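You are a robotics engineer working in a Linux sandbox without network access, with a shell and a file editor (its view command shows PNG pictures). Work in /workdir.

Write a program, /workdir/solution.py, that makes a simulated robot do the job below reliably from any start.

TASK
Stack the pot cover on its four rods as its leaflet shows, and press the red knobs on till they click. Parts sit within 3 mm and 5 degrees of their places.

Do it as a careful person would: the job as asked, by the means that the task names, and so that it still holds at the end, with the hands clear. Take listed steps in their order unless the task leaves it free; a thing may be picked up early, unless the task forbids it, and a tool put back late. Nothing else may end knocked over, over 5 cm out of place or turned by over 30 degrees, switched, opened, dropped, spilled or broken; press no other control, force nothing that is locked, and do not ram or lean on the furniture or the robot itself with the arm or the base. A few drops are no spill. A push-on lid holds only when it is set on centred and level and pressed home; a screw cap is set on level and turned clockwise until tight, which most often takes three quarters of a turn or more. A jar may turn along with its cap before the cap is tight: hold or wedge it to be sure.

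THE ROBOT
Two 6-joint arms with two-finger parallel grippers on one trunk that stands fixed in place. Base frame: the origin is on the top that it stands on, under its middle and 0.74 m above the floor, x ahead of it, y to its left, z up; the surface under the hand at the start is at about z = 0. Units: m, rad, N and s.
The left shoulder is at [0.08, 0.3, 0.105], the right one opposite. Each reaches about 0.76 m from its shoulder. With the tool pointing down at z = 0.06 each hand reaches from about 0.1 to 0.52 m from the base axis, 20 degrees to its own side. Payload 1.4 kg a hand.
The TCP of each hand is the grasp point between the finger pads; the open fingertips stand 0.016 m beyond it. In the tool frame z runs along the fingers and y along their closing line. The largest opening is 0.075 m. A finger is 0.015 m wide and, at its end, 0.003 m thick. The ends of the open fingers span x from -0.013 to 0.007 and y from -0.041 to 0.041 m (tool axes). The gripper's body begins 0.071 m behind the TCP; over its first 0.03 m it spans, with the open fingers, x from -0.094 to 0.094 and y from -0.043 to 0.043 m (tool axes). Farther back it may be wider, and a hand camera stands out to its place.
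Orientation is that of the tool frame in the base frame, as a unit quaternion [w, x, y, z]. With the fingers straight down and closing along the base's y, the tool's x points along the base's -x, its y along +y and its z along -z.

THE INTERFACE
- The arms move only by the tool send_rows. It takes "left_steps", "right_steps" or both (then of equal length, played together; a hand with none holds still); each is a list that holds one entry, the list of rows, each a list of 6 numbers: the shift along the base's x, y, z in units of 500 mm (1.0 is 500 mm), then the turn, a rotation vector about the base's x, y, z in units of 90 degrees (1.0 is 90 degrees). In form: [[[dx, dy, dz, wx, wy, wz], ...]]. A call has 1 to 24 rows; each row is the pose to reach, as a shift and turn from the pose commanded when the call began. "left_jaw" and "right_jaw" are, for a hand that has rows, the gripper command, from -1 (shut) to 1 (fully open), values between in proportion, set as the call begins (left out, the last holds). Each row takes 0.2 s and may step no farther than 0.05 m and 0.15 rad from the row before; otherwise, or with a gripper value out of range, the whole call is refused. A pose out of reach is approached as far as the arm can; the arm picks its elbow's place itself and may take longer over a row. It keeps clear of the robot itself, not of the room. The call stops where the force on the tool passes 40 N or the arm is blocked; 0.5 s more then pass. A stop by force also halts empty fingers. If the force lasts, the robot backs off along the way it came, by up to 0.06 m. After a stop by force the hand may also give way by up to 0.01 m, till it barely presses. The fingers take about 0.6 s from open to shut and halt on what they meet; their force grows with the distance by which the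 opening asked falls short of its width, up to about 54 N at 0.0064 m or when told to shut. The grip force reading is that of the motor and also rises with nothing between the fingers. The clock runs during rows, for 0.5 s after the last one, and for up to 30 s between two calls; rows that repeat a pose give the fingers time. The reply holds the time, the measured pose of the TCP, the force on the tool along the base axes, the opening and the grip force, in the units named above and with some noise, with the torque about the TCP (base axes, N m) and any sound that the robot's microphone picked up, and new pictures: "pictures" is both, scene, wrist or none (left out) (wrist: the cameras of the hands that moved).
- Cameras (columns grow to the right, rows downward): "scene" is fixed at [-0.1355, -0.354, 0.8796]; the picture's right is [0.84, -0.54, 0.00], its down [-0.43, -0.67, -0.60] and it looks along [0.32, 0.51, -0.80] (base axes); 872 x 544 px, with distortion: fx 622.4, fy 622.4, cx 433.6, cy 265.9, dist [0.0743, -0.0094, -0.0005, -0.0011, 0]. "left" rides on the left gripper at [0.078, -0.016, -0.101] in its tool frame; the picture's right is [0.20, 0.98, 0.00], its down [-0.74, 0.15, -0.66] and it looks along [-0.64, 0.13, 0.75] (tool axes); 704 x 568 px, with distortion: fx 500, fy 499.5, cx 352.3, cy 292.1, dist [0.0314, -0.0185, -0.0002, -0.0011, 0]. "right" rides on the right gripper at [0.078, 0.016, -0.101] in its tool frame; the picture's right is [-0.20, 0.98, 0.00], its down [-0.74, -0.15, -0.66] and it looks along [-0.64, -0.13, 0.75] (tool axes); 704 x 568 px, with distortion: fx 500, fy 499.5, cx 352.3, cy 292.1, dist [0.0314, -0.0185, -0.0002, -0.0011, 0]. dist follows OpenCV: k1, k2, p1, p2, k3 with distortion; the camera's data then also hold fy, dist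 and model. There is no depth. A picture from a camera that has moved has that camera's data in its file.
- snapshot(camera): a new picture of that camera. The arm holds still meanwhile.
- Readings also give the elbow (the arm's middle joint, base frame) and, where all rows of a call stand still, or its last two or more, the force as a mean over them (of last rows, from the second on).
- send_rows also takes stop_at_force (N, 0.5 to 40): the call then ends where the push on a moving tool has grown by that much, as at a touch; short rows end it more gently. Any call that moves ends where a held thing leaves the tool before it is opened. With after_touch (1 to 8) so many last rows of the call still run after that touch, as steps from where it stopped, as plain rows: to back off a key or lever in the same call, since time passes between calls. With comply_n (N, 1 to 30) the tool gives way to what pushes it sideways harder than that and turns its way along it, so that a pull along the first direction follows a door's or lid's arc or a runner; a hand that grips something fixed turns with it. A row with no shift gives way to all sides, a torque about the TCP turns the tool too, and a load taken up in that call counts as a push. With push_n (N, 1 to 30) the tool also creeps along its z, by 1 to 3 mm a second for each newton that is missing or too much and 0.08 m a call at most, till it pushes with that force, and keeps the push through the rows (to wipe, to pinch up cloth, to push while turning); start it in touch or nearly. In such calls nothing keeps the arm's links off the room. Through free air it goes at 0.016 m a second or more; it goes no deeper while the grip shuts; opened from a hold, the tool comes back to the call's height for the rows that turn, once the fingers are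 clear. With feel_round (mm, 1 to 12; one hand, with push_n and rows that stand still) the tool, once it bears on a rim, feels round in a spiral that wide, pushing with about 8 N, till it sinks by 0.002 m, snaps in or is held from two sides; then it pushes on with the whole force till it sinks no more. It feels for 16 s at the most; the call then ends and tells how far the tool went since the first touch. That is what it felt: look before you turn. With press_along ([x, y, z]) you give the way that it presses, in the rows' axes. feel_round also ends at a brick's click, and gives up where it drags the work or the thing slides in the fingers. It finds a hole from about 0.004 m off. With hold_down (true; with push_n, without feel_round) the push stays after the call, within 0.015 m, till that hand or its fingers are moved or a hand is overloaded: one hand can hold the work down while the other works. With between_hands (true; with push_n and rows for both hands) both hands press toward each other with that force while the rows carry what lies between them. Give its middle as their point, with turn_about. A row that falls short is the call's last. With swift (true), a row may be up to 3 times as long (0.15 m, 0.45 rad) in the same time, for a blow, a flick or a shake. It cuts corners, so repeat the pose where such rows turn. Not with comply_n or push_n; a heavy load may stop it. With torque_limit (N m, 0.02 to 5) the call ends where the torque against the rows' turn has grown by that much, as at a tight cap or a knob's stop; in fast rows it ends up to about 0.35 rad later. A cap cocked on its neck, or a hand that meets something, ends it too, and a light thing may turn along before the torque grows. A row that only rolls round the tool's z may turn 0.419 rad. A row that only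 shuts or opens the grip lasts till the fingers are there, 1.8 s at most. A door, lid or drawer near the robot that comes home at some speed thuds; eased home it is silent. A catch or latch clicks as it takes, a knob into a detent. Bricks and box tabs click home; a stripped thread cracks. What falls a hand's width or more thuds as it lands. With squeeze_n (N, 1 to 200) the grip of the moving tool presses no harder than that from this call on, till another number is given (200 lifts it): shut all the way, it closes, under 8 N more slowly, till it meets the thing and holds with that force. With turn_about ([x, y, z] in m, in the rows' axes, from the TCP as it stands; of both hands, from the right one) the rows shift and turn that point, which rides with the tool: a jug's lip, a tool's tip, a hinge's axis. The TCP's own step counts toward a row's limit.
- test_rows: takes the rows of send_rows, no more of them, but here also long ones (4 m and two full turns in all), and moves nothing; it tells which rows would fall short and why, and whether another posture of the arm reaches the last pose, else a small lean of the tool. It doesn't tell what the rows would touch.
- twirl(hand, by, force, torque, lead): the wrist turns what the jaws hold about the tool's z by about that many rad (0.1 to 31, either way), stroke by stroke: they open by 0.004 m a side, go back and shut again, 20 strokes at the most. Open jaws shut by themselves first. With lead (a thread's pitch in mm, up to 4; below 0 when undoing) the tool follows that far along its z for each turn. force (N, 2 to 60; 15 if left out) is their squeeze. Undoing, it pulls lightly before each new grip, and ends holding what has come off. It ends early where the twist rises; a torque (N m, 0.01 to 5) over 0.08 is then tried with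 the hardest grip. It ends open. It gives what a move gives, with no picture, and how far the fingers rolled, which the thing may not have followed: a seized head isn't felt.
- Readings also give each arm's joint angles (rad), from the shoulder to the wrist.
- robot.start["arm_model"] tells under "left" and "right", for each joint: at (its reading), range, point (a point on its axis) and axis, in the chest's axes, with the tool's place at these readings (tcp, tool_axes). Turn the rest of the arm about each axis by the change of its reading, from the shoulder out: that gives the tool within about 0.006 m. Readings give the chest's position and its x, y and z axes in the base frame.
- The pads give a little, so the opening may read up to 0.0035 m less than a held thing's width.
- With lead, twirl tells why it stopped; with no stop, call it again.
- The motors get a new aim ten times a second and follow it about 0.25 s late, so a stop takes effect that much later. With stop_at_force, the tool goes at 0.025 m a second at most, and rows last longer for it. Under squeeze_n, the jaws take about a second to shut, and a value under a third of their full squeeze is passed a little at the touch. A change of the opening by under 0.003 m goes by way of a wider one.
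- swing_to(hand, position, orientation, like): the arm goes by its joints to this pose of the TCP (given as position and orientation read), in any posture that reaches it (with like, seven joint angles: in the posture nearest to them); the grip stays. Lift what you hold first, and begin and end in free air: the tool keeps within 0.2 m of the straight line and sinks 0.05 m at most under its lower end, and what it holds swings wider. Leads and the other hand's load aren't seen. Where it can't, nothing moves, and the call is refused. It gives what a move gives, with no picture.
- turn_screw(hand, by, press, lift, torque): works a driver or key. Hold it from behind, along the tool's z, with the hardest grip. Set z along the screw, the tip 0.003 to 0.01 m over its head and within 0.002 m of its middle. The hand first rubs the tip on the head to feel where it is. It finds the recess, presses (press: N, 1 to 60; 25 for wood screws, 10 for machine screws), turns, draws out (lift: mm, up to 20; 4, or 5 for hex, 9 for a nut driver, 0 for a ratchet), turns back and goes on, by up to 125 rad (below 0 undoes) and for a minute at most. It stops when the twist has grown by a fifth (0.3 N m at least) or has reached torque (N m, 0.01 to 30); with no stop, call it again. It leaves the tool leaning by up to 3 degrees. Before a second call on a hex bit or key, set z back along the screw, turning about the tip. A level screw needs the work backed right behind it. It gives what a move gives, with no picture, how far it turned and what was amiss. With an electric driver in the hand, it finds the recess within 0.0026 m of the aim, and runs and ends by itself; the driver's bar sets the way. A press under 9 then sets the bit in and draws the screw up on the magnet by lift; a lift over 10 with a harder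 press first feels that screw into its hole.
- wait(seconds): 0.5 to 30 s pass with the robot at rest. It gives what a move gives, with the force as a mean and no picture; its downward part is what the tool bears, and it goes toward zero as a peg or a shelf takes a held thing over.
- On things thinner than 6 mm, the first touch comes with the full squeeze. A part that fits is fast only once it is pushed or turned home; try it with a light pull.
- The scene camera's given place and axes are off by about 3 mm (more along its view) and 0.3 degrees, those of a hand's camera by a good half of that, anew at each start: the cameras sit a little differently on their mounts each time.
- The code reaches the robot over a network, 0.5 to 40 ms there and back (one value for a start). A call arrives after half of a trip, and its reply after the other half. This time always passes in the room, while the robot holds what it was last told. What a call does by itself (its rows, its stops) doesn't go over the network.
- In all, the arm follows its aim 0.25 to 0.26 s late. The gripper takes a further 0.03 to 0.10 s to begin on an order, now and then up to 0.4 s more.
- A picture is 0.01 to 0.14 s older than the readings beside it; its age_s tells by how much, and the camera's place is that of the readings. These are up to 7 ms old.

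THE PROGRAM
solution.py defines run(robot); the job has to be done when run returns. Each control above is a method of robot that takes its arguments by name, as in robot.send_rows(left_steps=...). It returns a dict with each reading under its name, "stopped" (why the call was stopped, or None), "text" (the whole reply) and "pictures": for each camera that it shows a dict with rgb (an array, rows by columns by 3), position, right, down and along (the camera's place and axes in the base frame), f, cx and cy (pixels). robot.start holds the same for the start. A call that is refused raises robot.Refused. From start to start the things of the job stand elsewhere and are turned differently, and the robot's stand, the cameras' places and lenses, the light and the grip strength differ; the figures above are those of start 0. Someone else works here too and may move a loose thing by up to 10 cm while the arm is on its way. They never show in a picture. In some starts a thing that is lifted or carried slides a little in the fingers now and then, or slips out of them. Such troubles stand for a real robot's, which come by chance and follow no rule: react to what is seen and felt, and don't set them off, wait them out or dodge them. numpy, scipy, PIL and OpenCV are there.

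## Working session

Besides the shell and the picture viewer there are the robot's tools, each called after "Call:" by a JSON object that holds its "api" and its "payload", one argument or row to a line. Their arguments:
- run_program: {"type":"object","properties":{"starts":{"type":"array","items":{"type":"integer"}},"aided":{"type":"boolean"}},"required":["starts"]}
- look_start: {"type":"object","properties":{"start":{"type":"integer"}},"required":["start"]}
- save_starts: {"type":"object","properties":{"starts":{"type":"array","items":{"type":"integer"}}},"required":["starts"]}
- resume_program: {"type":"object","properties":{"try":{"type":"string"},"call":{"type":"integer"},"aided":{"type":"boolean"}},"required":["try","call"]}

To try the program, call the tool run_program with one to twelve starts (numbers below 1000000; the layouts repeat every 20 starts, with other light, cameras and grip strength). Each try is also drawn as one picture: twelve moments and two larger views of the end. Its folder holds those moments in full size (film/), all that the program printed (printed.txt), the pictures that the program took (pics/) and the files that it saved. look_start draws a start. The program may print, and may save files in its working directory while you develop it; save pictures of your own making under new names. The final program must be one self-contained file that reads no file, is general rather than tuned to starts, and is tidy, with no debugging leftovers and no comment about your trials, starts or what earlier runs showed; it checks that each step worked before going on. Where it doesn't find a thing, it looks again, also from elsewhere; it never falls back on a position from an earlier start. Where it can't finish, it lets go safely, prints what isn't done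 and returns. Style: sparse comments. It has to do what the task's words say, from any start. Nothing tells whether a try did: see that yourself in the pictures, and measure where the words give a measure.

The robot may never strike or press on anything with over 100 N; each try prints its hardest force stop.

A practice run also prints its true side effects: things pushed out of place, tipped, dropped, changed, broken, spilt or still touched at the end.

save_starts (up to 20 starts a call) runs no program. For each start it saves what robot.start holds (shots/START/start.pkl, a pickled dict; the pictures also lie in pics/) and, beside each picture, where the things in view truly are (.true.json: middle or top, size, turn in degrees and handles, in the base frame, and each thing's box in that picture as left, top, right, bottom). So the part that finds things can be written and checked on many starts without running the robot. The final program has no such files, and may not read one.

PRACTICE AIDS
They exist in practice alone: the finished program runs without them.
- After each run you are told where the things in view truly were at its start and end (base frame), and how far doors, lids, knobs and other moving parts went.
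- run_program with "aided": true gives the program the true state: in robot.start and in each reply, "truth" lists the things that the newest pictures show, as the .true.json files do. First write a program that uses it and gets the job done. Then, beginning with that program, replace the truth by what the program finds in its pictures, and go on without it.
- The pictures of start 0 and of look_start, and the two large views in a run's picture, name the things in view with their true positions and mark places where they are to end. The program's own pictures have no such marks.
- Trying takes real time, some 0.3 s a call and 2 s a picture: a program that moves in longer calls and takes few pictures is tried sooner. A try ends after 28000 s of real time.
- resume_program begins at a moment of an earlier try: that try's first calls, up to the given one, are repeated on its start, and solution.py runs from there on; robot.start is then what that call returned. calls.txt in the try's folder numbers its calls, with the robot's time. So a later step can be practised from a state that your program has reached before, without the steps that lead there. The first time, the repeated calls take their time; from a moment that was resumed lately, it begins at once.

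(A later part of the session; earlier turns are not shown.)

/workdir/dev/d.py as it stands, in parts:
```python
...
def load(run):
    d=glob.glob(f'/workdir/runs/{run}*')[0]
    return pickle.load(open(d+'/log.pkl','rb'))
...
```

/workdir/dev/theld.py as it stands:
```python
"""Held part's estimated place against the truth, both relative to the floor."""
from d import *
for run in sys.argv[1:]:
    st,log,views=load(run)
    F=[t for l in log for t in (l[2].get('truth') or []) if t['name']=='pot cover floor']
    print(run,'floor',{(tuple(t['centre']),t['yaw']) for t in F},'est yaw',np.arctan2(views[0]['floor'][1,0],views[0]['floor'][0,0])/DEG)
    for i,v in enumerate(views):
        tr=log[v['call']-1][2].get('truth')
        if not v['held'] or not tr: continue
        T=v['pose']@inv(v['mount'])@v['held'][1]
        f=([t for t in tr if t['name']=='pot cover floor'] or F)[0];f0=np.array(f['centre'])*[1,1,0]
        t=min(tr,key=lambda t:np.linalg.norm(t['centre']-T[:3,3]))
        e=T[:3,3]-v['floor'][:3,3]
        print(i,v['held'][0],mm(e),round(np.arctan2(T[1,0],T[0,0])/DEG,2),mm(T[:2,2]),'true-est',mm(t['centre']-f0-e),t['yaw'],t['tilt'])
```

View /tmp/m.png

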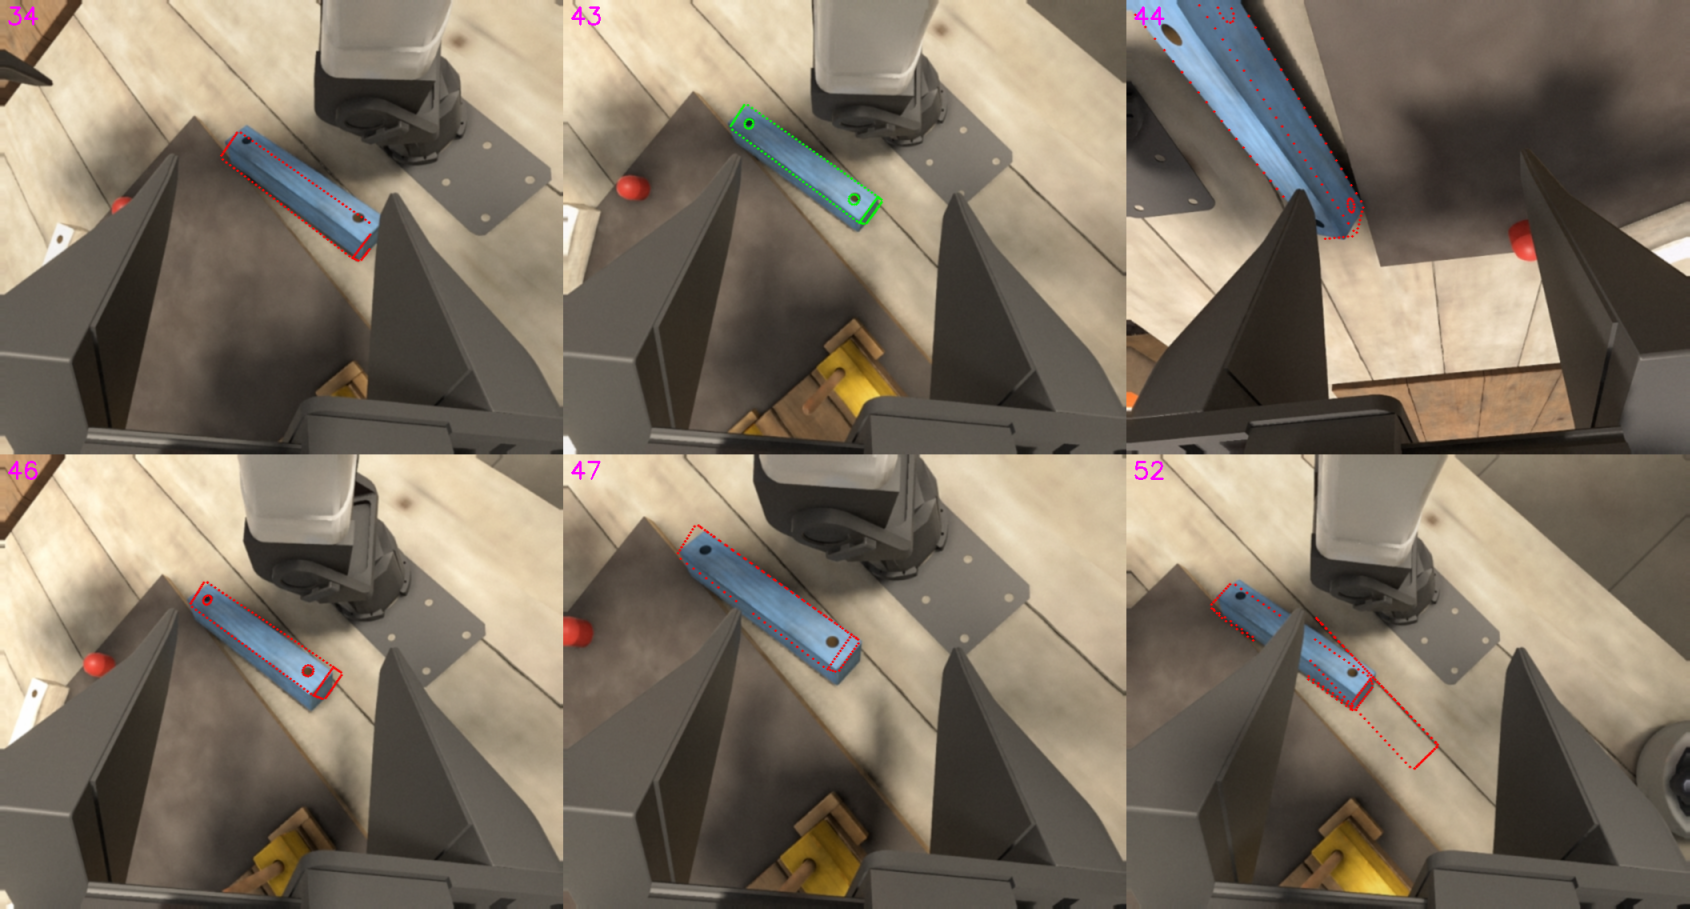

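View /workdir/runs/009_start27/film.png

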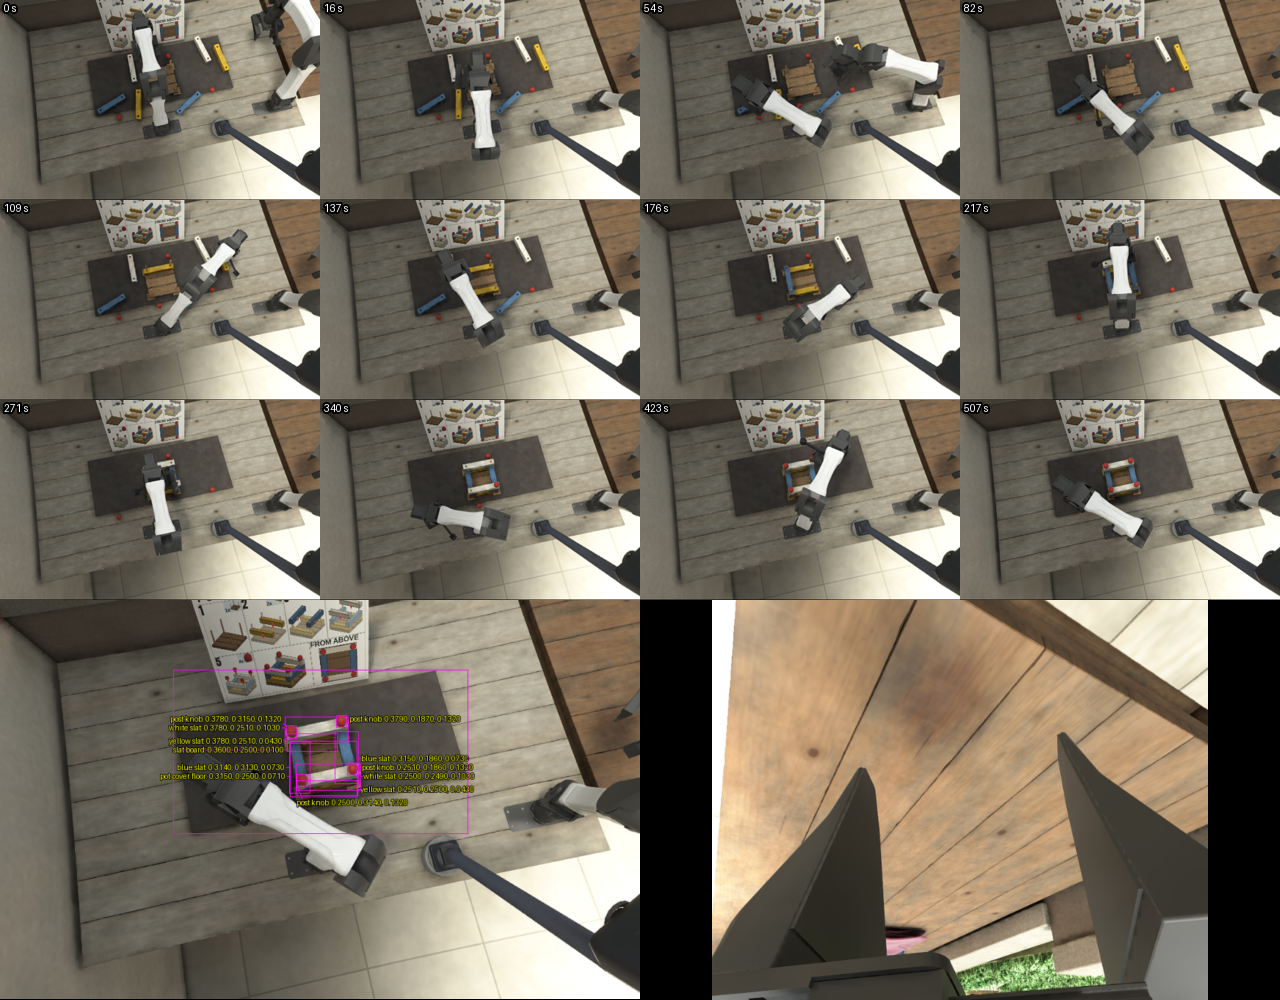

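```bash
cd /workdir && grep -v "    found\|settle\|at grasp\|look .* True\|gripped" runs/009_start27/trace.txt | cut -c1-165 | sed 's/array//g; s/  */ /g'
```

```text
[4 t=4] floor [0.315 0.2483 0. ] [126, 236]
[23 t=64] plan ('left', 'yellow [212.1 392.6 26.8] yaw 170 tilt 0 m 0.74 s 0.84', 'seat', 'lean', 14, ([-1.8, 0. , 13.7]), 1.5, ([379. , 248.3, 42.8]))
[26 t=73] plan ('left', 'yellow [212.1 392.2 26.8] yaw 169 tilt 0 m 0.80 s 1.83', 'seat', 'lean', 14, ([-1.8, 0. , 13.7]), 0.8, ([379. , 248.3, 42.8]))
[28 t=77] pre-grasp 0.7809 0.5461 [-0.2 -0.1 1.5 3. 0.8 0.6]
[30 t=79] ease [ 1.6 -0.7 -2.2 3.4 -1.5 -0.8] [1.5 0.1 0.7]
[34 t=86] in hand 0.8275 0.5269 [-0.6 0.1 2.1 -0.7 1. -0.8]
[36 t=88] in hand 0.8548 0.5269 [-0. 0.1 0. -0.9 -0.2 -0.8]
[38 t=90] ease [ 0. -1.2 -0.4 0. 4.3 -4.5] [-0.1 -0.1 1. ]
[39 t=94] ease [ 0.3 0.3 -1.1 -3.6 -6.5 -3.5] [-0.6 0.3 0.4]
[42 t=99] on rods 0.7868 0.3791 1.0 [-0.5 -0. 0.3 -2.6 1.6 -4. ]
[42 t=99] plan ('left', 'yellow [ 374.8 -106.5 26.8] yaw 7 tilt 0 m 0.86 s 0.40', 'seat', 'lean', 24, ([-0.3, 0. , 13.2]), 1.9, ([251. , 248.2, 42.8]))
[44 t=103] look 13 left False 0 [0. 0. 0. 0. 0. 0.]
[44 t=103] plan ('left', 'yellow [ 377.5 -106.2 26.9] yaw 7 tilt 0 m 0.71 s 1.71', 'seat', 'lean', 24, ([-0.3, 0. , 13.2]), 2.1, ([251. , 248.2, 42.8])
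[46 t=106] look 14 left False 0 [0. 0. 0. 0. 0. 0.]
[46 t=106] pre-grasp 0.8598 0.4379 [-0.8 -0.6 2.7 -5.2 1.9 -2.7]
[48 t=109] ease [ 0.9 1. -1.7 1.1 -0.6 -0.5] [ 0.4 -0.4 0.3]
[52 t=116] in hand 0.629 0.6084 [ 1.1 -0.1 0.2 -0.9 -5.6 0.1]
[54 t=120] in hand 0.6585 0.6084 [ 0.1 0. -0. -0.9 0.8 0.2]
[57 t=123] ease [ 0.8 -0.2 -2.6 4.3 5.7 -2.2] [-0.7 -0.8 0.3]
[58 t=127] ease [-0.6 -0.3 -0.4 3.8 0.6 -0.3] [2.9 1.4 5.6]
[61 t=132] on rods 0.7247 0.2857 1.0 [ 0.4 0.2 0.2 -4.1 -0. 0.2]
[61 t=132] plan ('left', 'blue [244.1 529.6 27.2] yaw 111 tilt 0 m 0.72 s 0.74', 'seat', 'lean', 14, ([-4., 0., 5.]), -0.4, ([314.9, 312.3, 72.8]))
[64 t=141] look 18 left False 0 [0. 0. 0. 0. 0. 0.]
[64 t=141] plan ('left', 'blue [243.7 530.8 27. ] yaw 111 tilt 0 m 0.75 s 1.78', 'seat', 'lean', 14, ([-4., 0., 5.]), -0.4, ([314.9, 312.3, 72.8]))
[66 t=145] look 19 left False 0 [0. 0. 0. 0. 0. 0.]
[66 t=145] pre-grasp 0.7466 0.549 [-0.5 0.2 1. -1.6 2.2 1.5]
[68 t=147] ease [ 0.4 0.1 -0.8 -0.9 -5. 4.3] [-0.5 -0.7 1.3]
[72 t=155] in hand 0.8211 0.5181 [ 0.8 -0.1 0.7 -0.8 0.7 -1.8]
[74 t=158] in hand 0.7909 0.512 [ 0.4 0.1 1.3 0.6 -2.8 1. ]
[77 t=162] ease [ 0.5 -0. -0.2 2.6 -4.4 -1.5] [ 1.4 -0.3 2.2]
[78 t=165] ease [ 0.7 1. -1.5 -5.5 5. 0.4] [1.6 0.1 3.9]
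[81 t=168] on rods 0.9046 0.4379 0.9987653 [-0.4 -0.8 1. -2.9 6.6 -2.1]
[81 t=168] plan ('left', 'blue [166.8 130.5 23. ] yaw 120 tilt 8 m 0.73 s 0.41', 'seat', 'lean', 0, ([-4., 0., 5.]), 0.7, ([315.1, 184.3, 72.8]))
[83 t=172] plan ('left', 'blue [167.8 129.9 22.7] yaw 120 tilt 8 m 0.66 s 1.88', 'seat', 'lean', 0, ([-4., 0., 5.]), 0.8, ([315.1, 184.3, 72.8]))
[85 t=176] look 24 left False 0.35 [0. 0. 0. 0. 0. 0.]
[85 t=176] pre-grasp 0.8297 0.6129 [-0.6 -0.6 1. 0.7 -1.2 -0.8]
[87 t=179] ease [-0.6 0.2 1.2 0. -1.4 4.5] [-1.6 -1.5 1.7]
[91 t=185] in hand 0.7749 0.5301 [-0.1 -0.1 -1.8 -0.7 5.3 -2.8]
[93 t=188] in hand 0.8067 0.5301 [ 0. 0. -0.1 -0.1 0.9 -1.4]
[97 t=191] ease [ 0.5 -1.3 -1.2 1.8 -2.6 -1.6] [ 4.3 -2.8 1.5]
[98 t=194] ease [ 0.1 -1. -1.1 3.6 -3.5 -1.6] [ 2.1 -0.5 4.2]
[101 t=198] on rods 0.8874 0.5359 1.0 [-0.5 0.6 1.2 3.5 9.8 -1.9]
[101 t=198] plan ('left', 'white [413.9 388.2 27.1] yaw -1 tilt 0 m 0.69 s 1.19', 'seat', 'lean', 14, ([-4., 0., 5.]), 0.5, ([379. , 248.3, 102.8]))
[103 t=202] plan ('left', 'white [418.1 388.2 26.8] yaw -1 tilt 0 m 0.85 s 1.88', 'seat', 'lean', 14, ([-4., 0., 5.]), 0.4, ([379. , 248.3, 102.8]))
[105 t=205] look 29 left False 0 [0. 0. 0. 0. 0. 0.]
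[105 t=205] pre-grasp 0.9059 0.549 [-0.1 1.1 0.8 1.4 5.1 4.6]
[107 t=207] ease [ 1.1 0.9 0.4 2.8 0.3 -2. ] [-0.2 0.5 2.4]
[111 t=214] in hand 0.8174 0.5723 [-1.5 -0.1 -0.2 -0.8 -4.8 1.4]
[113 t=217] in hand 0.7992 0.5723 [ 0.1 -0.1 -0.1 -0.5 0.5 0.8]
[115 t=219] ease [-0.5 -1.3 0.3 0.8 -5.7 4.1] [-4.1 -0.3 -2.6]
[116 t=221] ease [-0.1 -0.4 -0.7 0.7 0.9 5.1] [ 4. -1.1 4.1]
[119 t=225] on rods 0.9012 0.4013 1.0 [ 0.1 0.3 1.2 4.9 -0.3 -3.5]
[119 t=225] plan ('left', 'white [445.5 -18.1 27.2] yaw 12 tilt 0 m 0.85 s 0.40', 'seat', 'lean', 31, ([-4., 0., 5.]), 1.4, ([251. , 248.2, 102.8]))
[121 t=230] look 33 left False 0 [0. 0. 0. 0. 0. 0.]
[121 t=230] plan ('left', 'white [446.2 -18.4 26.9] yaw 12 tilt 0 m 0.80 s 1.84', 'seat', 'lean', 31, ([-4., 0., 5.]), 1.5, ([251. , 248.2, 102.8]))
[123 t=233] look 34 left False 0 [0. 0. 0. 0. 0. 0.]
[123 t=233] pre-grasp 0.8458 0.3818 [-0.1 -0.5 1. 3.1 5.1 0.2]
[126 t=236] ease [ 0.3 0.2 -1.3 3.8 2.4 -2. ] [-1. 0.9 1.1]
[129 t=242] short [ 10. -0.3 2.5 5.1 -40.5 15.3]
[130 t=243] short [ 9.5 -0.3 1.6 -6.8 -36.8 6.8]
[130 t=243] TROUBLE the left arm fell short
[132 t=245] short [ 8.9 -1.7 -0.8 -2.6 -43.8 -5.3]
[133 t=245] short [ 9. -1.9 -0.9 -2.5 -44.8 -9. ]
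[133 t=245] TROUBLE the left arm fell short
[135 t=247] short [ 8.9 -2.2 -1.3 -0.7 -43.8 -8.1]
[136 t=248] short [ 8.5 -2.3 -1.5 -0.7 -47.8 -10.1]
[136 t=248] TROUBLE the left arm fell short
[138 t=249] short [ 8.9 -2.9 -2.6 -0.2 -47.3 -9.7]
[139 t=250] short [ 9.1 -3. -2.9 -0.9 -40.8 -10.4]
[139 t=250] TROUBLE the left arm fell short
[141 t=251] short [ 8.8 -3.2 -3.2 -1.3 -45.3 -10.8]
[142 t=252] short [ 8.4 -3.1 -3.3 -3.1 -44.8 -8.9]
[142 t=252] TROUBLE the left arm fell short
[144 t=254] short [ 7.9 -3.8 -4.4 4.6 -39.9 -9.6]
[145 t=254] short [ 6.7 -4.3 -4.8 4.3 -40.4 -9. ]
[145 t=254] TROUBLE the left arm fell short
[147 t=256] short [ 6.8 -4.1 -5.2 2.4 -33.4 -7.2]
[148 t=256] short [ 6.3 -4.1 -5.3 2.5 -31.4 -7.2]
[148 t=256] TROUBLE the left arm fell short
[150 t=258] short [ 0.4 -4.9 -8.1 5. -8.9 -14.7]
[151 t=259] short [ 0.3 -5.1 -8.1 5.1 -4.9 -16.7]
[151 t=259] TROUBLE the left arm fell short
[153 t=260] short [ -0.3 -4.7 -7.9 5.8 -0.5 -10.3]
[154 t=261] short [ -0.2 -4.7 -7.9 5.8 -0.5 -10.3]
[154 t=261] TROUBLE the left arm fell short
[156 t=262] short [-0.1 -4.4 -7.7 5.7 0.5 -8.5]
[157 t=263] short [-0.1 -4.4 -7.7 5.7 0.5 -8.5]
[157 t=263] TROUBLE the left arm fell short
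[159 t=265] short [-0.3 -3.8 -6.3 5.5 -6.5 -5.5]
[161 t=266] in hand 0.6758 0.7289 [ 12.6 -0.9 19.8 -1.3 187.9 -2.8]
[161 t=266] look 35 left False 0.1 [0. 0. 0. 0. 0. 0.]
[161 t=266] TROUBLE the white slat has shifted too far in the fingers
[163 t=275] short [-24.6 0.9 -8.7 -64.7 88.2 -8.9]
[165 t=277] in hand 0.6396 0.7305 [ 0.1 0.2 0. -0.9 1.6 -1.5]
[165 t=277] look 36 left False 0 [0. 0. 0. 0. 0. 0.]
[167 t=283] ease [-0.5 0.5 -1.9 12.2 3. -4.4] [-2. 1.3 6.8]
[169 t=286] plan ('left', 'white [340. 30. 27.] yaw -45 tilt 0 m 0.80 s 0.40', 'seat', 'lean', 14, ([-4., 0., 5.]), 0.4, ([251. , 248.2, 102.8]))
[171 t=289] look 37 left False 0.42 [0. 0. 0. 0. 0. 0.]
[171 t=289] plan ('left', 'white [340.5 28.8 26.8] yaw -45 tilt 0 m 0.88 s 1.91', 'seat', 'lean', 14, ([-4., 0., 5.]), 0.4, ([251. , 248.2, 102.8]))
[173 t=292] look 38 left False 0 [0. 0. 0. 0. 0. 0.]
[173 t=292] pre-grasp 0.7418 0.5425 [0.4 0.9 1.6 3.9 2.8 3.8]
[175 t=294] ease [ 0.8 -0.9 -0.8 -0.7 -0.4 -0.1] [ 1.7 -1.6 0.3]
[179 t=300] in hand 0.7171 0.5482 [-0.7 -0.3 1.4 -1.3 -2.6 -3. ]
[181 t=302] in hand 0.7974 0.5542 [ 0. 0.1 -0. -0.8 0.5 -2.2]
[184 t=306] ease [ 0.8 -0.5 -0.5 3. -4.9 -3.1] [ 2.3 -0.8 1. ]
[185 t=307] ease [ 0.4 0.4 -1. -2.5 1.2 0.7] [0.9 0.6 1.9]
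[188 t=311] on rods 0.9266 0.4539 1.0 [-0.5 0.3 1.4 5.2 3.3 2.2]
[188 t=311] plan ('left', 'red [210.5 -13.9 25.3] yaw -0 tilt 0 m 0.78 s 1.43', 'seat', 'lean', 20, ([-3.4, 0. , 5.7]), 0.4, ([251.1, 184.2, 131.3]))
[190 t=315] look 42 left False 0 [0. 0. 0. 0. 0. 0.]
[190 t=315] plan ('left', 'red [209.9 -13.4 25.4] yaw 0 tilt 0 m 0.70 s 2.31', 'seat', 'lean', 20, ([-3.4, 0. , 5.7]), 0.5, ([251.1, 184.2, 131.3]))
[192 t=318] look 43 left False 0 [0. 0. 0. 0. 0. 0.]
[192 t=318] pre-grasp 0.7394 1.0 [ 0.5 -0.4 2.4 -3.6 1.4 -0.3]
[194 t=321] ease [0.8 0.6 0.4 2.8 1.4 1.8] [ 0.1 -0.2 1.7]
[198 t=326] in hand 0.8144 0.5179 [-1.2 0.2 1.3 -0. 4.8 0. ]
[200 t=328] in hand 0.774 0.5 [-0.7 0.2 1.2 0.1 8. -0. ]
[202 t=331] sound: heard snap
[202 t=331] ease [-0.3 1.3 -0.1 11.2 8.8 5.8] [ 1.7 -1.4 1.1]
[205 t=334] on rods 0.7037 1.0 1.0 [-0.5 -0. 1.2 -0.7 0.8 0. ]
[205 t=334] plan ('left', 'red [169. 509.4 13.3] yaw -0 tilt 0 m 0.67 s 1.97', 'seat', 'lean', 20, ([-3.4, 0. , 8.7]), 0.6, ([250.9, 312.2, 131.3]))
[207 t=340] plan ('left', 'red [168. 509.6 13.3] yaw -0 tilt 0 m 0.66 s 2.36', 'seat', 'lean', 20, ([-3.4, 0. , 8.7]), 0.6, ([250.9, 312.2, 131.3]))
[209 t=343] look 48 left False 0 [0. 0. 0. 0. 0. 0.]
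[209 t=343] pre-grasp 0.6789 1.0 [0.6 0.2 1. 4.5 1.5 0.4]
[211 t=346] ease [ 0.8 0.3 1. -1.9 1.2 2.7] [-0.6 0.4 1.2]
[215 t=351] in hand 0.9055 0.4464 [-3.4 0.3 0.5 -0. -5.7 0. ]
[217 t=354] in hand 0.7926 0.4464 [-0.3 0.1 0.5 -0. 14.6 0. ]
[217 t=354] look 50 left False 0 [0. 0. 0. 0. 0. 0.]
[222 t=359] sound: heard snap
[222 t=359] ease [-1. -1. -0.4 1.2 3.1 -2.4] [ 1.8 -1.4 -0.8]
[225 t=362] on rods 0.6267 1.0 1.0 [-0.3 0. 1.1 0.4 0.5 -0. ]
[225 t=362] plan ('left', 'red [450.2 178.4 25.5] yaw -0 tilt 0 m 0.86 s 1.42', 'seat', 'lean', 10, ([-2.7, 0. , 8.6]), 0.7, ([378.9, 312.3, 131.3]))
[227 t=366] look 52 left False 0 [0. 0. 0. 0. 0. 0.]
[227 t=366] plan ('left', 'red [449.5 179.5 25.5] yaw 0 tilt 0 m 0.80 s 2.34', 'seat', 'lean', 10, ([-2.7, 0. , 8.6]), 0.8, ([378.9, 312.3, 131.3]))
[229 t=369] look 53 left False 0 [0. 0. 0. 0. 0. 0.]
[229 t=369] pre-grasp 0.7418 1.0 [ 1.4 -0.3 1.3 -1.2 -1. -0. ]
[231 t=372] ease [-1. 0.4 -1.9 -2.3 2.6 -2.9] [-0.7 0.8 1.2]
[235 t=377] in hand 0.8077 0.5714 [ 0.2 0.2 3.5 0. 1.7 -0. ]
[235 t=377] look 54 left False 0 [0. 0. 0. 0. 0. 0.]
[237 t=380] in hand 0.9142 0.5714 [ 0.1 0. -0.1 0. -7.9 -0. ]
[237 t=380] look 55 left False 0 [0. 0. 0. 0. 0. 0.]
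[239 t=382] ease [-0.2 0.4 -0.6 -0.4 -0. 2.1] [-2.9 -0.3 0. ]
[240 t=382] sound: heard snap
[240 t=382] ease [-0.2 0.2 -3.9 -2.5 13.9 -0.2] [ 1.8 0.6 14.2]
[243 t=386] on rods 0.7673 1.0 1.0 [-0.6 0.2 1.7 -1.4 -2.2 -0. ]
[243 t=386] plan ('left', 'red [185.7 284.5 13.7] yaw -0 tilt 0 m 0.66 s 1.82', 'relay', 'lean', -10, ([-1.3, 0. , 17.1]), 5.3, ([250. , 390. , 25.5]))
[245 t=389] plan ('left', 'red [186.2 285.9 13.7] yaw -0 tilt 0 m 0.75 s 2.05', 'relay', 'lean', -10, ([-1.3, 0. , 17.1]), 5.2, ([250. , 390. , 25.5]))
[247 t=398] stopped: stopped in row 15 (left hand): the force on the tool passed its limit at 44 N (the readings are from after the stop); the commanded pose is n
[247 t=398] TROUBLE the left arm was stopped: stopped in row 15 (left hand): the force on the tool passed its limit at 44 N (the readings are from after the stop); t
[248 t=399] plan ('left', 'red [186.2 285.9 13.7] yaw -0 tilt 0 m 0.75 s 2.05', 'relay', 'lean', -10, ([-1.3, 0. , 17.1]), 5.2, ([250. , 390. , 25.5]))
[250 t=404] plan ('left', 'red [185.9 284.6 13.3] yaw 0 tilt 0 m 0.65 s 2.01', 'relay', 'lean', -20, ([-0.6, 0. , 17.2]), 5.4, ([250. , 390. , 25.5]))
[252 t=410] look 59 left False 0 [0. 0. 0. 0. 0. 0.]
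[252 t=410] pre-grasp 0.5923 1.0 [ 0.1 1. -0.2 -0.2 -0. 0.1]
[254 t=413] ease [-1.2 0. -0.1 1.8 2.9 4.2] [1.5 0.4 2.4]
[256 t=415] TROUBLE no clear way for the left arm
[259 t=424] in hand 0.648 0.5179 [ -4.6 0.7 -1.2 -0. -236. -0. ]
[261 t=429] in hand 0.6721 0.5357 [-0.2 0.2 0.3 -0. -6.2 -0. ]
[261 t=429] look 61 left False 0.42 [0. 0. 0. 0. 0. 0.]
[263 t=431] stopped: stopped in row 2 (left hand): the force on the tool changed by as much as was asked; the commanded pose now lies on the row's line, as far al
[263 t=431] ease [ -0.3 -1. -12.1 -13. 13.2 -0.2] [-1.4 2.4 -0.8]
[266 t=433] in hand 0.5811 0.5357 [-0.2 0. 0.3 0. -9.6 0. ]
[268 t=437] in hand 0.657 0.5179 [ 0.3 -0. -0.4 0. -74.9 0. ]
[270 t=442] stopped: stopped in row 2 (left hand): the force on the tool changed by as much as was asked; the commanded pose now lies on the row's line, as far al
[270 t=442] ease [ 0.1 -2. -12.7 -18.7 19.6 4.2] [-1.6 -0.1 0.3]
[273 t=446] in hand 0.6333 0.5357 [ 0.1 -0.2 -0.5 0. 31.2 0. ]
[275 t=452] in hand 0.6156 0.5179 [ -0. 0.2 0.4 0. -31.2 0. ]
[277 t=456] in hand 0.6242 0.5179 [ 0. 0. -0. 0. -6.4 0. ]
[279 t=461] stopped: stopped in row 2 (left hand): the force on the tool changed by as much as was asked; the commanded pose now lies on the row's line, as far al
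[279 t=461] ease [ -0.7 -2.1 -13.1 -23.3 15.8 3.9] [-1.5 1.6 -1.1]
[280 t=462] TROUBLE the knob does not go over the rod tips
[284 t=473] in hand 0.4441 0.5357 [ 0.2 0. -0.5 -0. 20.7 -0. ]
[284 t=473] look 67 left False 0 [0. 0. 0. 0. 0. 0.]
[286 t=478] ease [-1. 0. -1.9 6.5 -1.4 -4.3] [ 0.5 -0.4 4.4]
[288 t=480] plan ('left', 'red [250. 390. 25.5] yaw 120 tilt 0 m 0.65 s 0.40', 'seat', 'lean', 10, ([-2.7, 0. , 8.6]), 0.9, ([379.1, 184.3, 131.3]))
[290 t=484] look 68 left False 0 [0. 0. 0. 0. 0. 0.]
[290 t=484] plan ('left', 'red [257.8 387.4 25.6] yaw -0 tilt 0 m 0.81 s 2.37', 'seat', 'lean', 10, ([-2.7, 0. , 8.6]), 0.8, ([379.1, 184.3, 131.3]))
[292 t=486] look 69 left False 0 [0. 0. 0. 0. 0. 0.]
[292 t=486] pre-grasp 0.7891 1.0 [ 0.2 -0.1 1. 1.8 -2.4 0.1]
[294 t=489] ease [ 1.4 -1. 0.8 0.2 2.5 -6.4] [3.3 0.4 0.5]
[298 t=496] in hand 0.5835 0.5536 [ -0.5 0.2 0.6 0. -42.6 -0. ]
[298 t=496] look 70 left False 0 [0. 0. 0. 0. 0. 0.]
[300 t=500] in hand 0.8479 0.5536 [-0.1 0. 0. 0. 5.9 -0. ]
[300 t=500] look 71 left False 0 [0. 0. 0. 0. 0. 0.]
[301 t=501] sound: heard snap
[301 t=501] ease [-1.6 -0.4 -0.4 -3.8 7.4 -0.5] [ 3.3 -2.2 5.3]
[304 t=504] on rods 0.7791 1.0 1.0 [ 0.5 -0. 1.8 2.8 -6.6 0.1]
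```

```bash
cd /workdir/dev && python3 d.py 009_start27 "[35,36,57,59,61,70]" 3 0.8; python3 theld.py 009_start27 | cut -c1-110; python3 - <<'E'
from d import *
st,log,views=load('009_start27')
for k in list(range(126,131))+[160,162,163]+list(range(243,248))+[250,253,254,255,256,257]:
    n,kw,r,_=log[k];print(k+1,len(kw.get('left_steps',[[]])[0]),r['left_position'],r['left_joint angles'],r['left_force'],r['left_gripper_width'],r.get('heard'))
print(log[246][2]['text'][:600])
E
```

```text
009_start27 floor {((0.314, 0.25, 0.071), -90.0), ((0.313, 0.25, 0.073), -90.0), ((0.307, 0.25, 0.08), -90.0),
10 yellow [ 62.1  -0.7 162.5] -89.61 [-159.6   -6.3] true-est [-0.1 -0.3 -0.5] -90.0 9
11 yellow [ 62.2  -0.1 151.7] -90.06 [-104.6    2.6] true-est [-0.2  0.1 -0.7] -90.0 6
15 yellow [-63.9   2.9 161.4] -89.67 [-80.1   3.2] true-est [ 0.9  0.1 -0.4] -90.0 6
16 yellow [-64.    1.7 150. ] -90.15 [-53.   -2.5] true-est [-0.   0.3  0. ] -90.0 4
20 blue [ -2.3  63.8 162.8] 0.53 [ 1.3 -3.5] true-est [ 0.3  0.2 -0.8] -179.0 0
21 blue [ -1.8  64.1 149.2] 0.07 [ 1.9 -3.9] true-est [ 0.8 -0.1 -1.2] -180.0 0
25 blue [  1.7 -63.8 165.8] -0.05 [2.8 0.5] true-est [ 0.3 -0.2 -0.8] 180.0 0
26 blue [  1.2 -63.9 150.8] 0.05 [ 5.3 -0.6] true-est [-0.2 -0.1 -0.8] 180.0 0
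30 white [ 60.4  -1.7 164.8] -89.98 [-162.6    8.1] true-est [-0.4  0.7 -0.8] 90.0 9
31 white [ 61.8  -0.6 151.2] -89.86 [-104.5   -1.4] true-est [ 0.2 -1.4 -1.2] 90.0 6
35 white [-63.9  -3.1 134. ] -89.22 [ -84.4 -193.2] true-est [10.9  0.1 -0. ] -88.0 13
36 white [  23.8 -220.5   71.3] -44.83 [2.  6.2] true-est [ 1.2  2.5 -2.3] -44.0 0
39 white [-63.9  -1.6 163.1] -89.71 [2.1 6.1] true-est [ 0.9 -0.4 -0.1] -89.0 1
40 white [-64.4  -0.2 150.5] -89.53 [5.2 4.3] true-est [ 1.4 -0.8 -0.5] -89.0 1
44 red [-61.5 -65.7 163.9] -74.58 [-1.  -1.9] true-est [0.5 0.7 1.1] -169.0 1
45 red [-63.4 -65.9 150. ] -74.63 [  4.9 -11.2] true-est [-0.6  2.9  1. ] -169.0 1
49 red [-58.9  66.  162.4] -0.19 [-7.6  1.1] true-est [-0.1 -0.   0.6] 75.0 0
50 red [-63.8  64.8 148.6] -0.18 [11.7  0.9] true-est [-0.2  0.2  1.4] 75.0 0
54 red [ 64.8  65.7 159.1] 0.16 [ 0.8 -3.7] true-est [ 0.2 -0.7  0.9] -98.0 0
55 red [ 63.5  64.6 149.2] -0.01 [-3.3 -3.5] true-est [-0.5  0.4  0.8] -98.0 0
60 red [ 59.5 -68.7 163.3] -135.12 [177.8 168.6] true-est [0.5 1.7 1.7] 30.0 5
61 red [ 63.  -64.9 149.1] -135.45 [16.9  8. ] true-est [1.  1.9 0.9] 29.0 13
62 red [ 64.1 -65.9 160.2] -134.78 [15.3 15.7] true-est [-1.1 -0.1  1.8] 30.0 13
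63 red [ 63.6 -65.1 147.4] -134.9 [65.2 62.1] true-est [-0.6  1.1  1.6] 30.0 13
64 red [-108.5    8.   161.3] -94.28 [-402.4  697.5] true-est [-1.5  1.   0.7] 78.0 38
65 red [ 63.1 -65.3 160.9] -134.51 [36.5 39.9] true-est [-0.1  1.3  1.1] 30.0 15
66 red [ 63.7 -65.5 149.3] -134.59 [17.4 19.8] true-est [-0.7  1.5  1.7] 30.0 17
67 red [-65.1 140.9  67.7] 119.78 [ 16.5 -21.6] true-est [2.1 0.1 2.3] -76.0 17
70 red [ 65.7 -64.  162. ] -14.69 [-50.9  12.5] true-est [-0.7 -0.   0. ] 155.0 1
71 red [ 65.  -63.9 148.9] -14.84 [-2.9 -0. ] true-est [-1.  -0.1  1.1] 154.0 2
127 1 [0.4407, -0.0225, 0.0361] [0.787, 0.716, 0.0, 1.23, 0.859, 2.03, 0.932] [-3.8, 2.2, 0.2] 0.0272 None
128 5 [0.441, -0.0221, 0.0796] [0.785, 0.707, 0.0, 1.072, 1.026, 2.025, 0.922] [-4.0, 6.1, -3.4] 0.0272 None
129 15 [0.2612, 0.2565, 0.1679] [0.002, -0.367, 0.0, 1.957, 1.424, 1.059, -1.553] [3.1, -0.2, 6.2] 0.0269 None
130 1 [0.2607, 0.2565, 0.167] [-0.009, -0.363, 0.0, 1.962, 1.429, 1.045, -1.574] [4.0, 0.1, 9.5] 0.0269 None
131 1 [0.2607, 0.2566, 0.167] [-0.012, -0.363, 0.0, 1.962, 1.429, 1.042, -1.58] [3.8, -1.8, 6.7] 0.0269 None
161 1 [0.251, 0.2525, 0.1594] [0.024, -0.377, 0.0, 1.995, 1.429, 1.059, -1.553] [2.5, -1.0, -1.6] 0.0269 None
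163 15 [0.3093, 0.0381, 0.0905] [0.761, -0.105, 0.0, 2.194, 0.326, 1.477, 0.054] [-1.4, 3.5, 0.5] 0.0269 None
164 2 [0.3324, 0.0353, 0.0985] [0.77, -0.058, 0.0, 2.124, 0.328, 1.566, -0.002] [-2.6, 3.2, -3.0] 0.0269 None
244 8 [0.1987, 0.3532, 0.1239] [-0.192, -0.578, 0.0, 2.227, 1.311, 1.499, -1.031] [0.6, 2.0, 2.1] 0.0745 None
245 1 [0.1986, 0.3537, 0.124] [-0.194, -0.578, 0.0, 2.227, 1.311, 1.501, -1.031] [-0.8, -0.4, 2.8] 0.0745 None
246 15 [0.3124, 0.3428, 0.3575] [0.227, -0.609, 0.0, 1.721, 1.084, 1.92, -1.56] [0.4, -0.6, 3.7] 0.0388 None
247 15 [0.246, 0.2452, 0.1298] [0.712, -0.557, 0.0, 2.279, 1.171, 1.805, -1.319] [-5.0, -1.2, 4.5] 0.0384 None
248 3 [0.2438, 0.246, 0.1574] [0.709, -0.531, 0.0, 2.152, 1.292, 1.796, -1.321] [-0.3, 2.0, -2.3] 0.0388 None
251 17 [0.1824, 0.2793, 0.0772] [0.902, -0.44, 0.0, 2.456, 1.3, 1.862, -1.0] [-2.1, 0.4, -1.5] 0.0388 None
254 4 [0.1867, 0.2805, 0.032] [0.892, -0.358, 0.0, 2.606, 1.066, 1.883, -1.005] [1.5, 0.4, 2.4] 0.0388 None
255 1 [0.1868, 0.2809, 0.0318] [0.888, -0.354, 0.0, 2.606, 1.066, 1.883, -1.005] [-1.1, -0.1, 1.9] 0.0241 None
256 5 [0.1853, 0.2806, 0.0751] [0.887, -0.431, 0.0, 2.463, 1.285, 1.873, -1.007] [-1.6, -1.9, -2.1] 0.0252 None
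257 1 [0.1854, 0.2805, 0.0751] [0.888, -0.431, 0.0, 2.463, 1.283, 1.873, -1.005] [-0.9, -0.6, -1.1] 0.0241 None
258 19 [0.3757, 0.1799, 0.1835] [0.658, 0.136, 0.0, 1.55, 1.405, 1.922, -1.709] [-2.7, 4.2, -3.0] 0.0238 None
time_s: 397.8
left_position: [0.246, 0.2452, 0.1298]
left_orientation: [0.083, 0.83, 0.531, 0.147]
left_force: [-5.0, -1.2, 4.5]
left_torque: [-0.14, -0.15, 0.01]
left_gripper_width: 0.0384
left_finger_force: 0.0
left_joint angles: [0.712, -0.557, 0.0, 2.279, 1.171, 1.805, -1.319]
left_elbow: [-0.031, 0.3781, 0.3292]
right_position: [0.1895, -0.4356, 0.2103]
right_orientation: [0.132, 0.386, 0.911, -0.057]
right_force: [-0.3, 1.0, -0.8]
right_torque: [0.01, -0.02, 0.01]
right_gripper_width: 0.0751
right_finger_force: 0.0
right_joint angles: [-0.808, -0.349, 0.0, 1.752, 1.45, 1.571, -0.007]
rig
```

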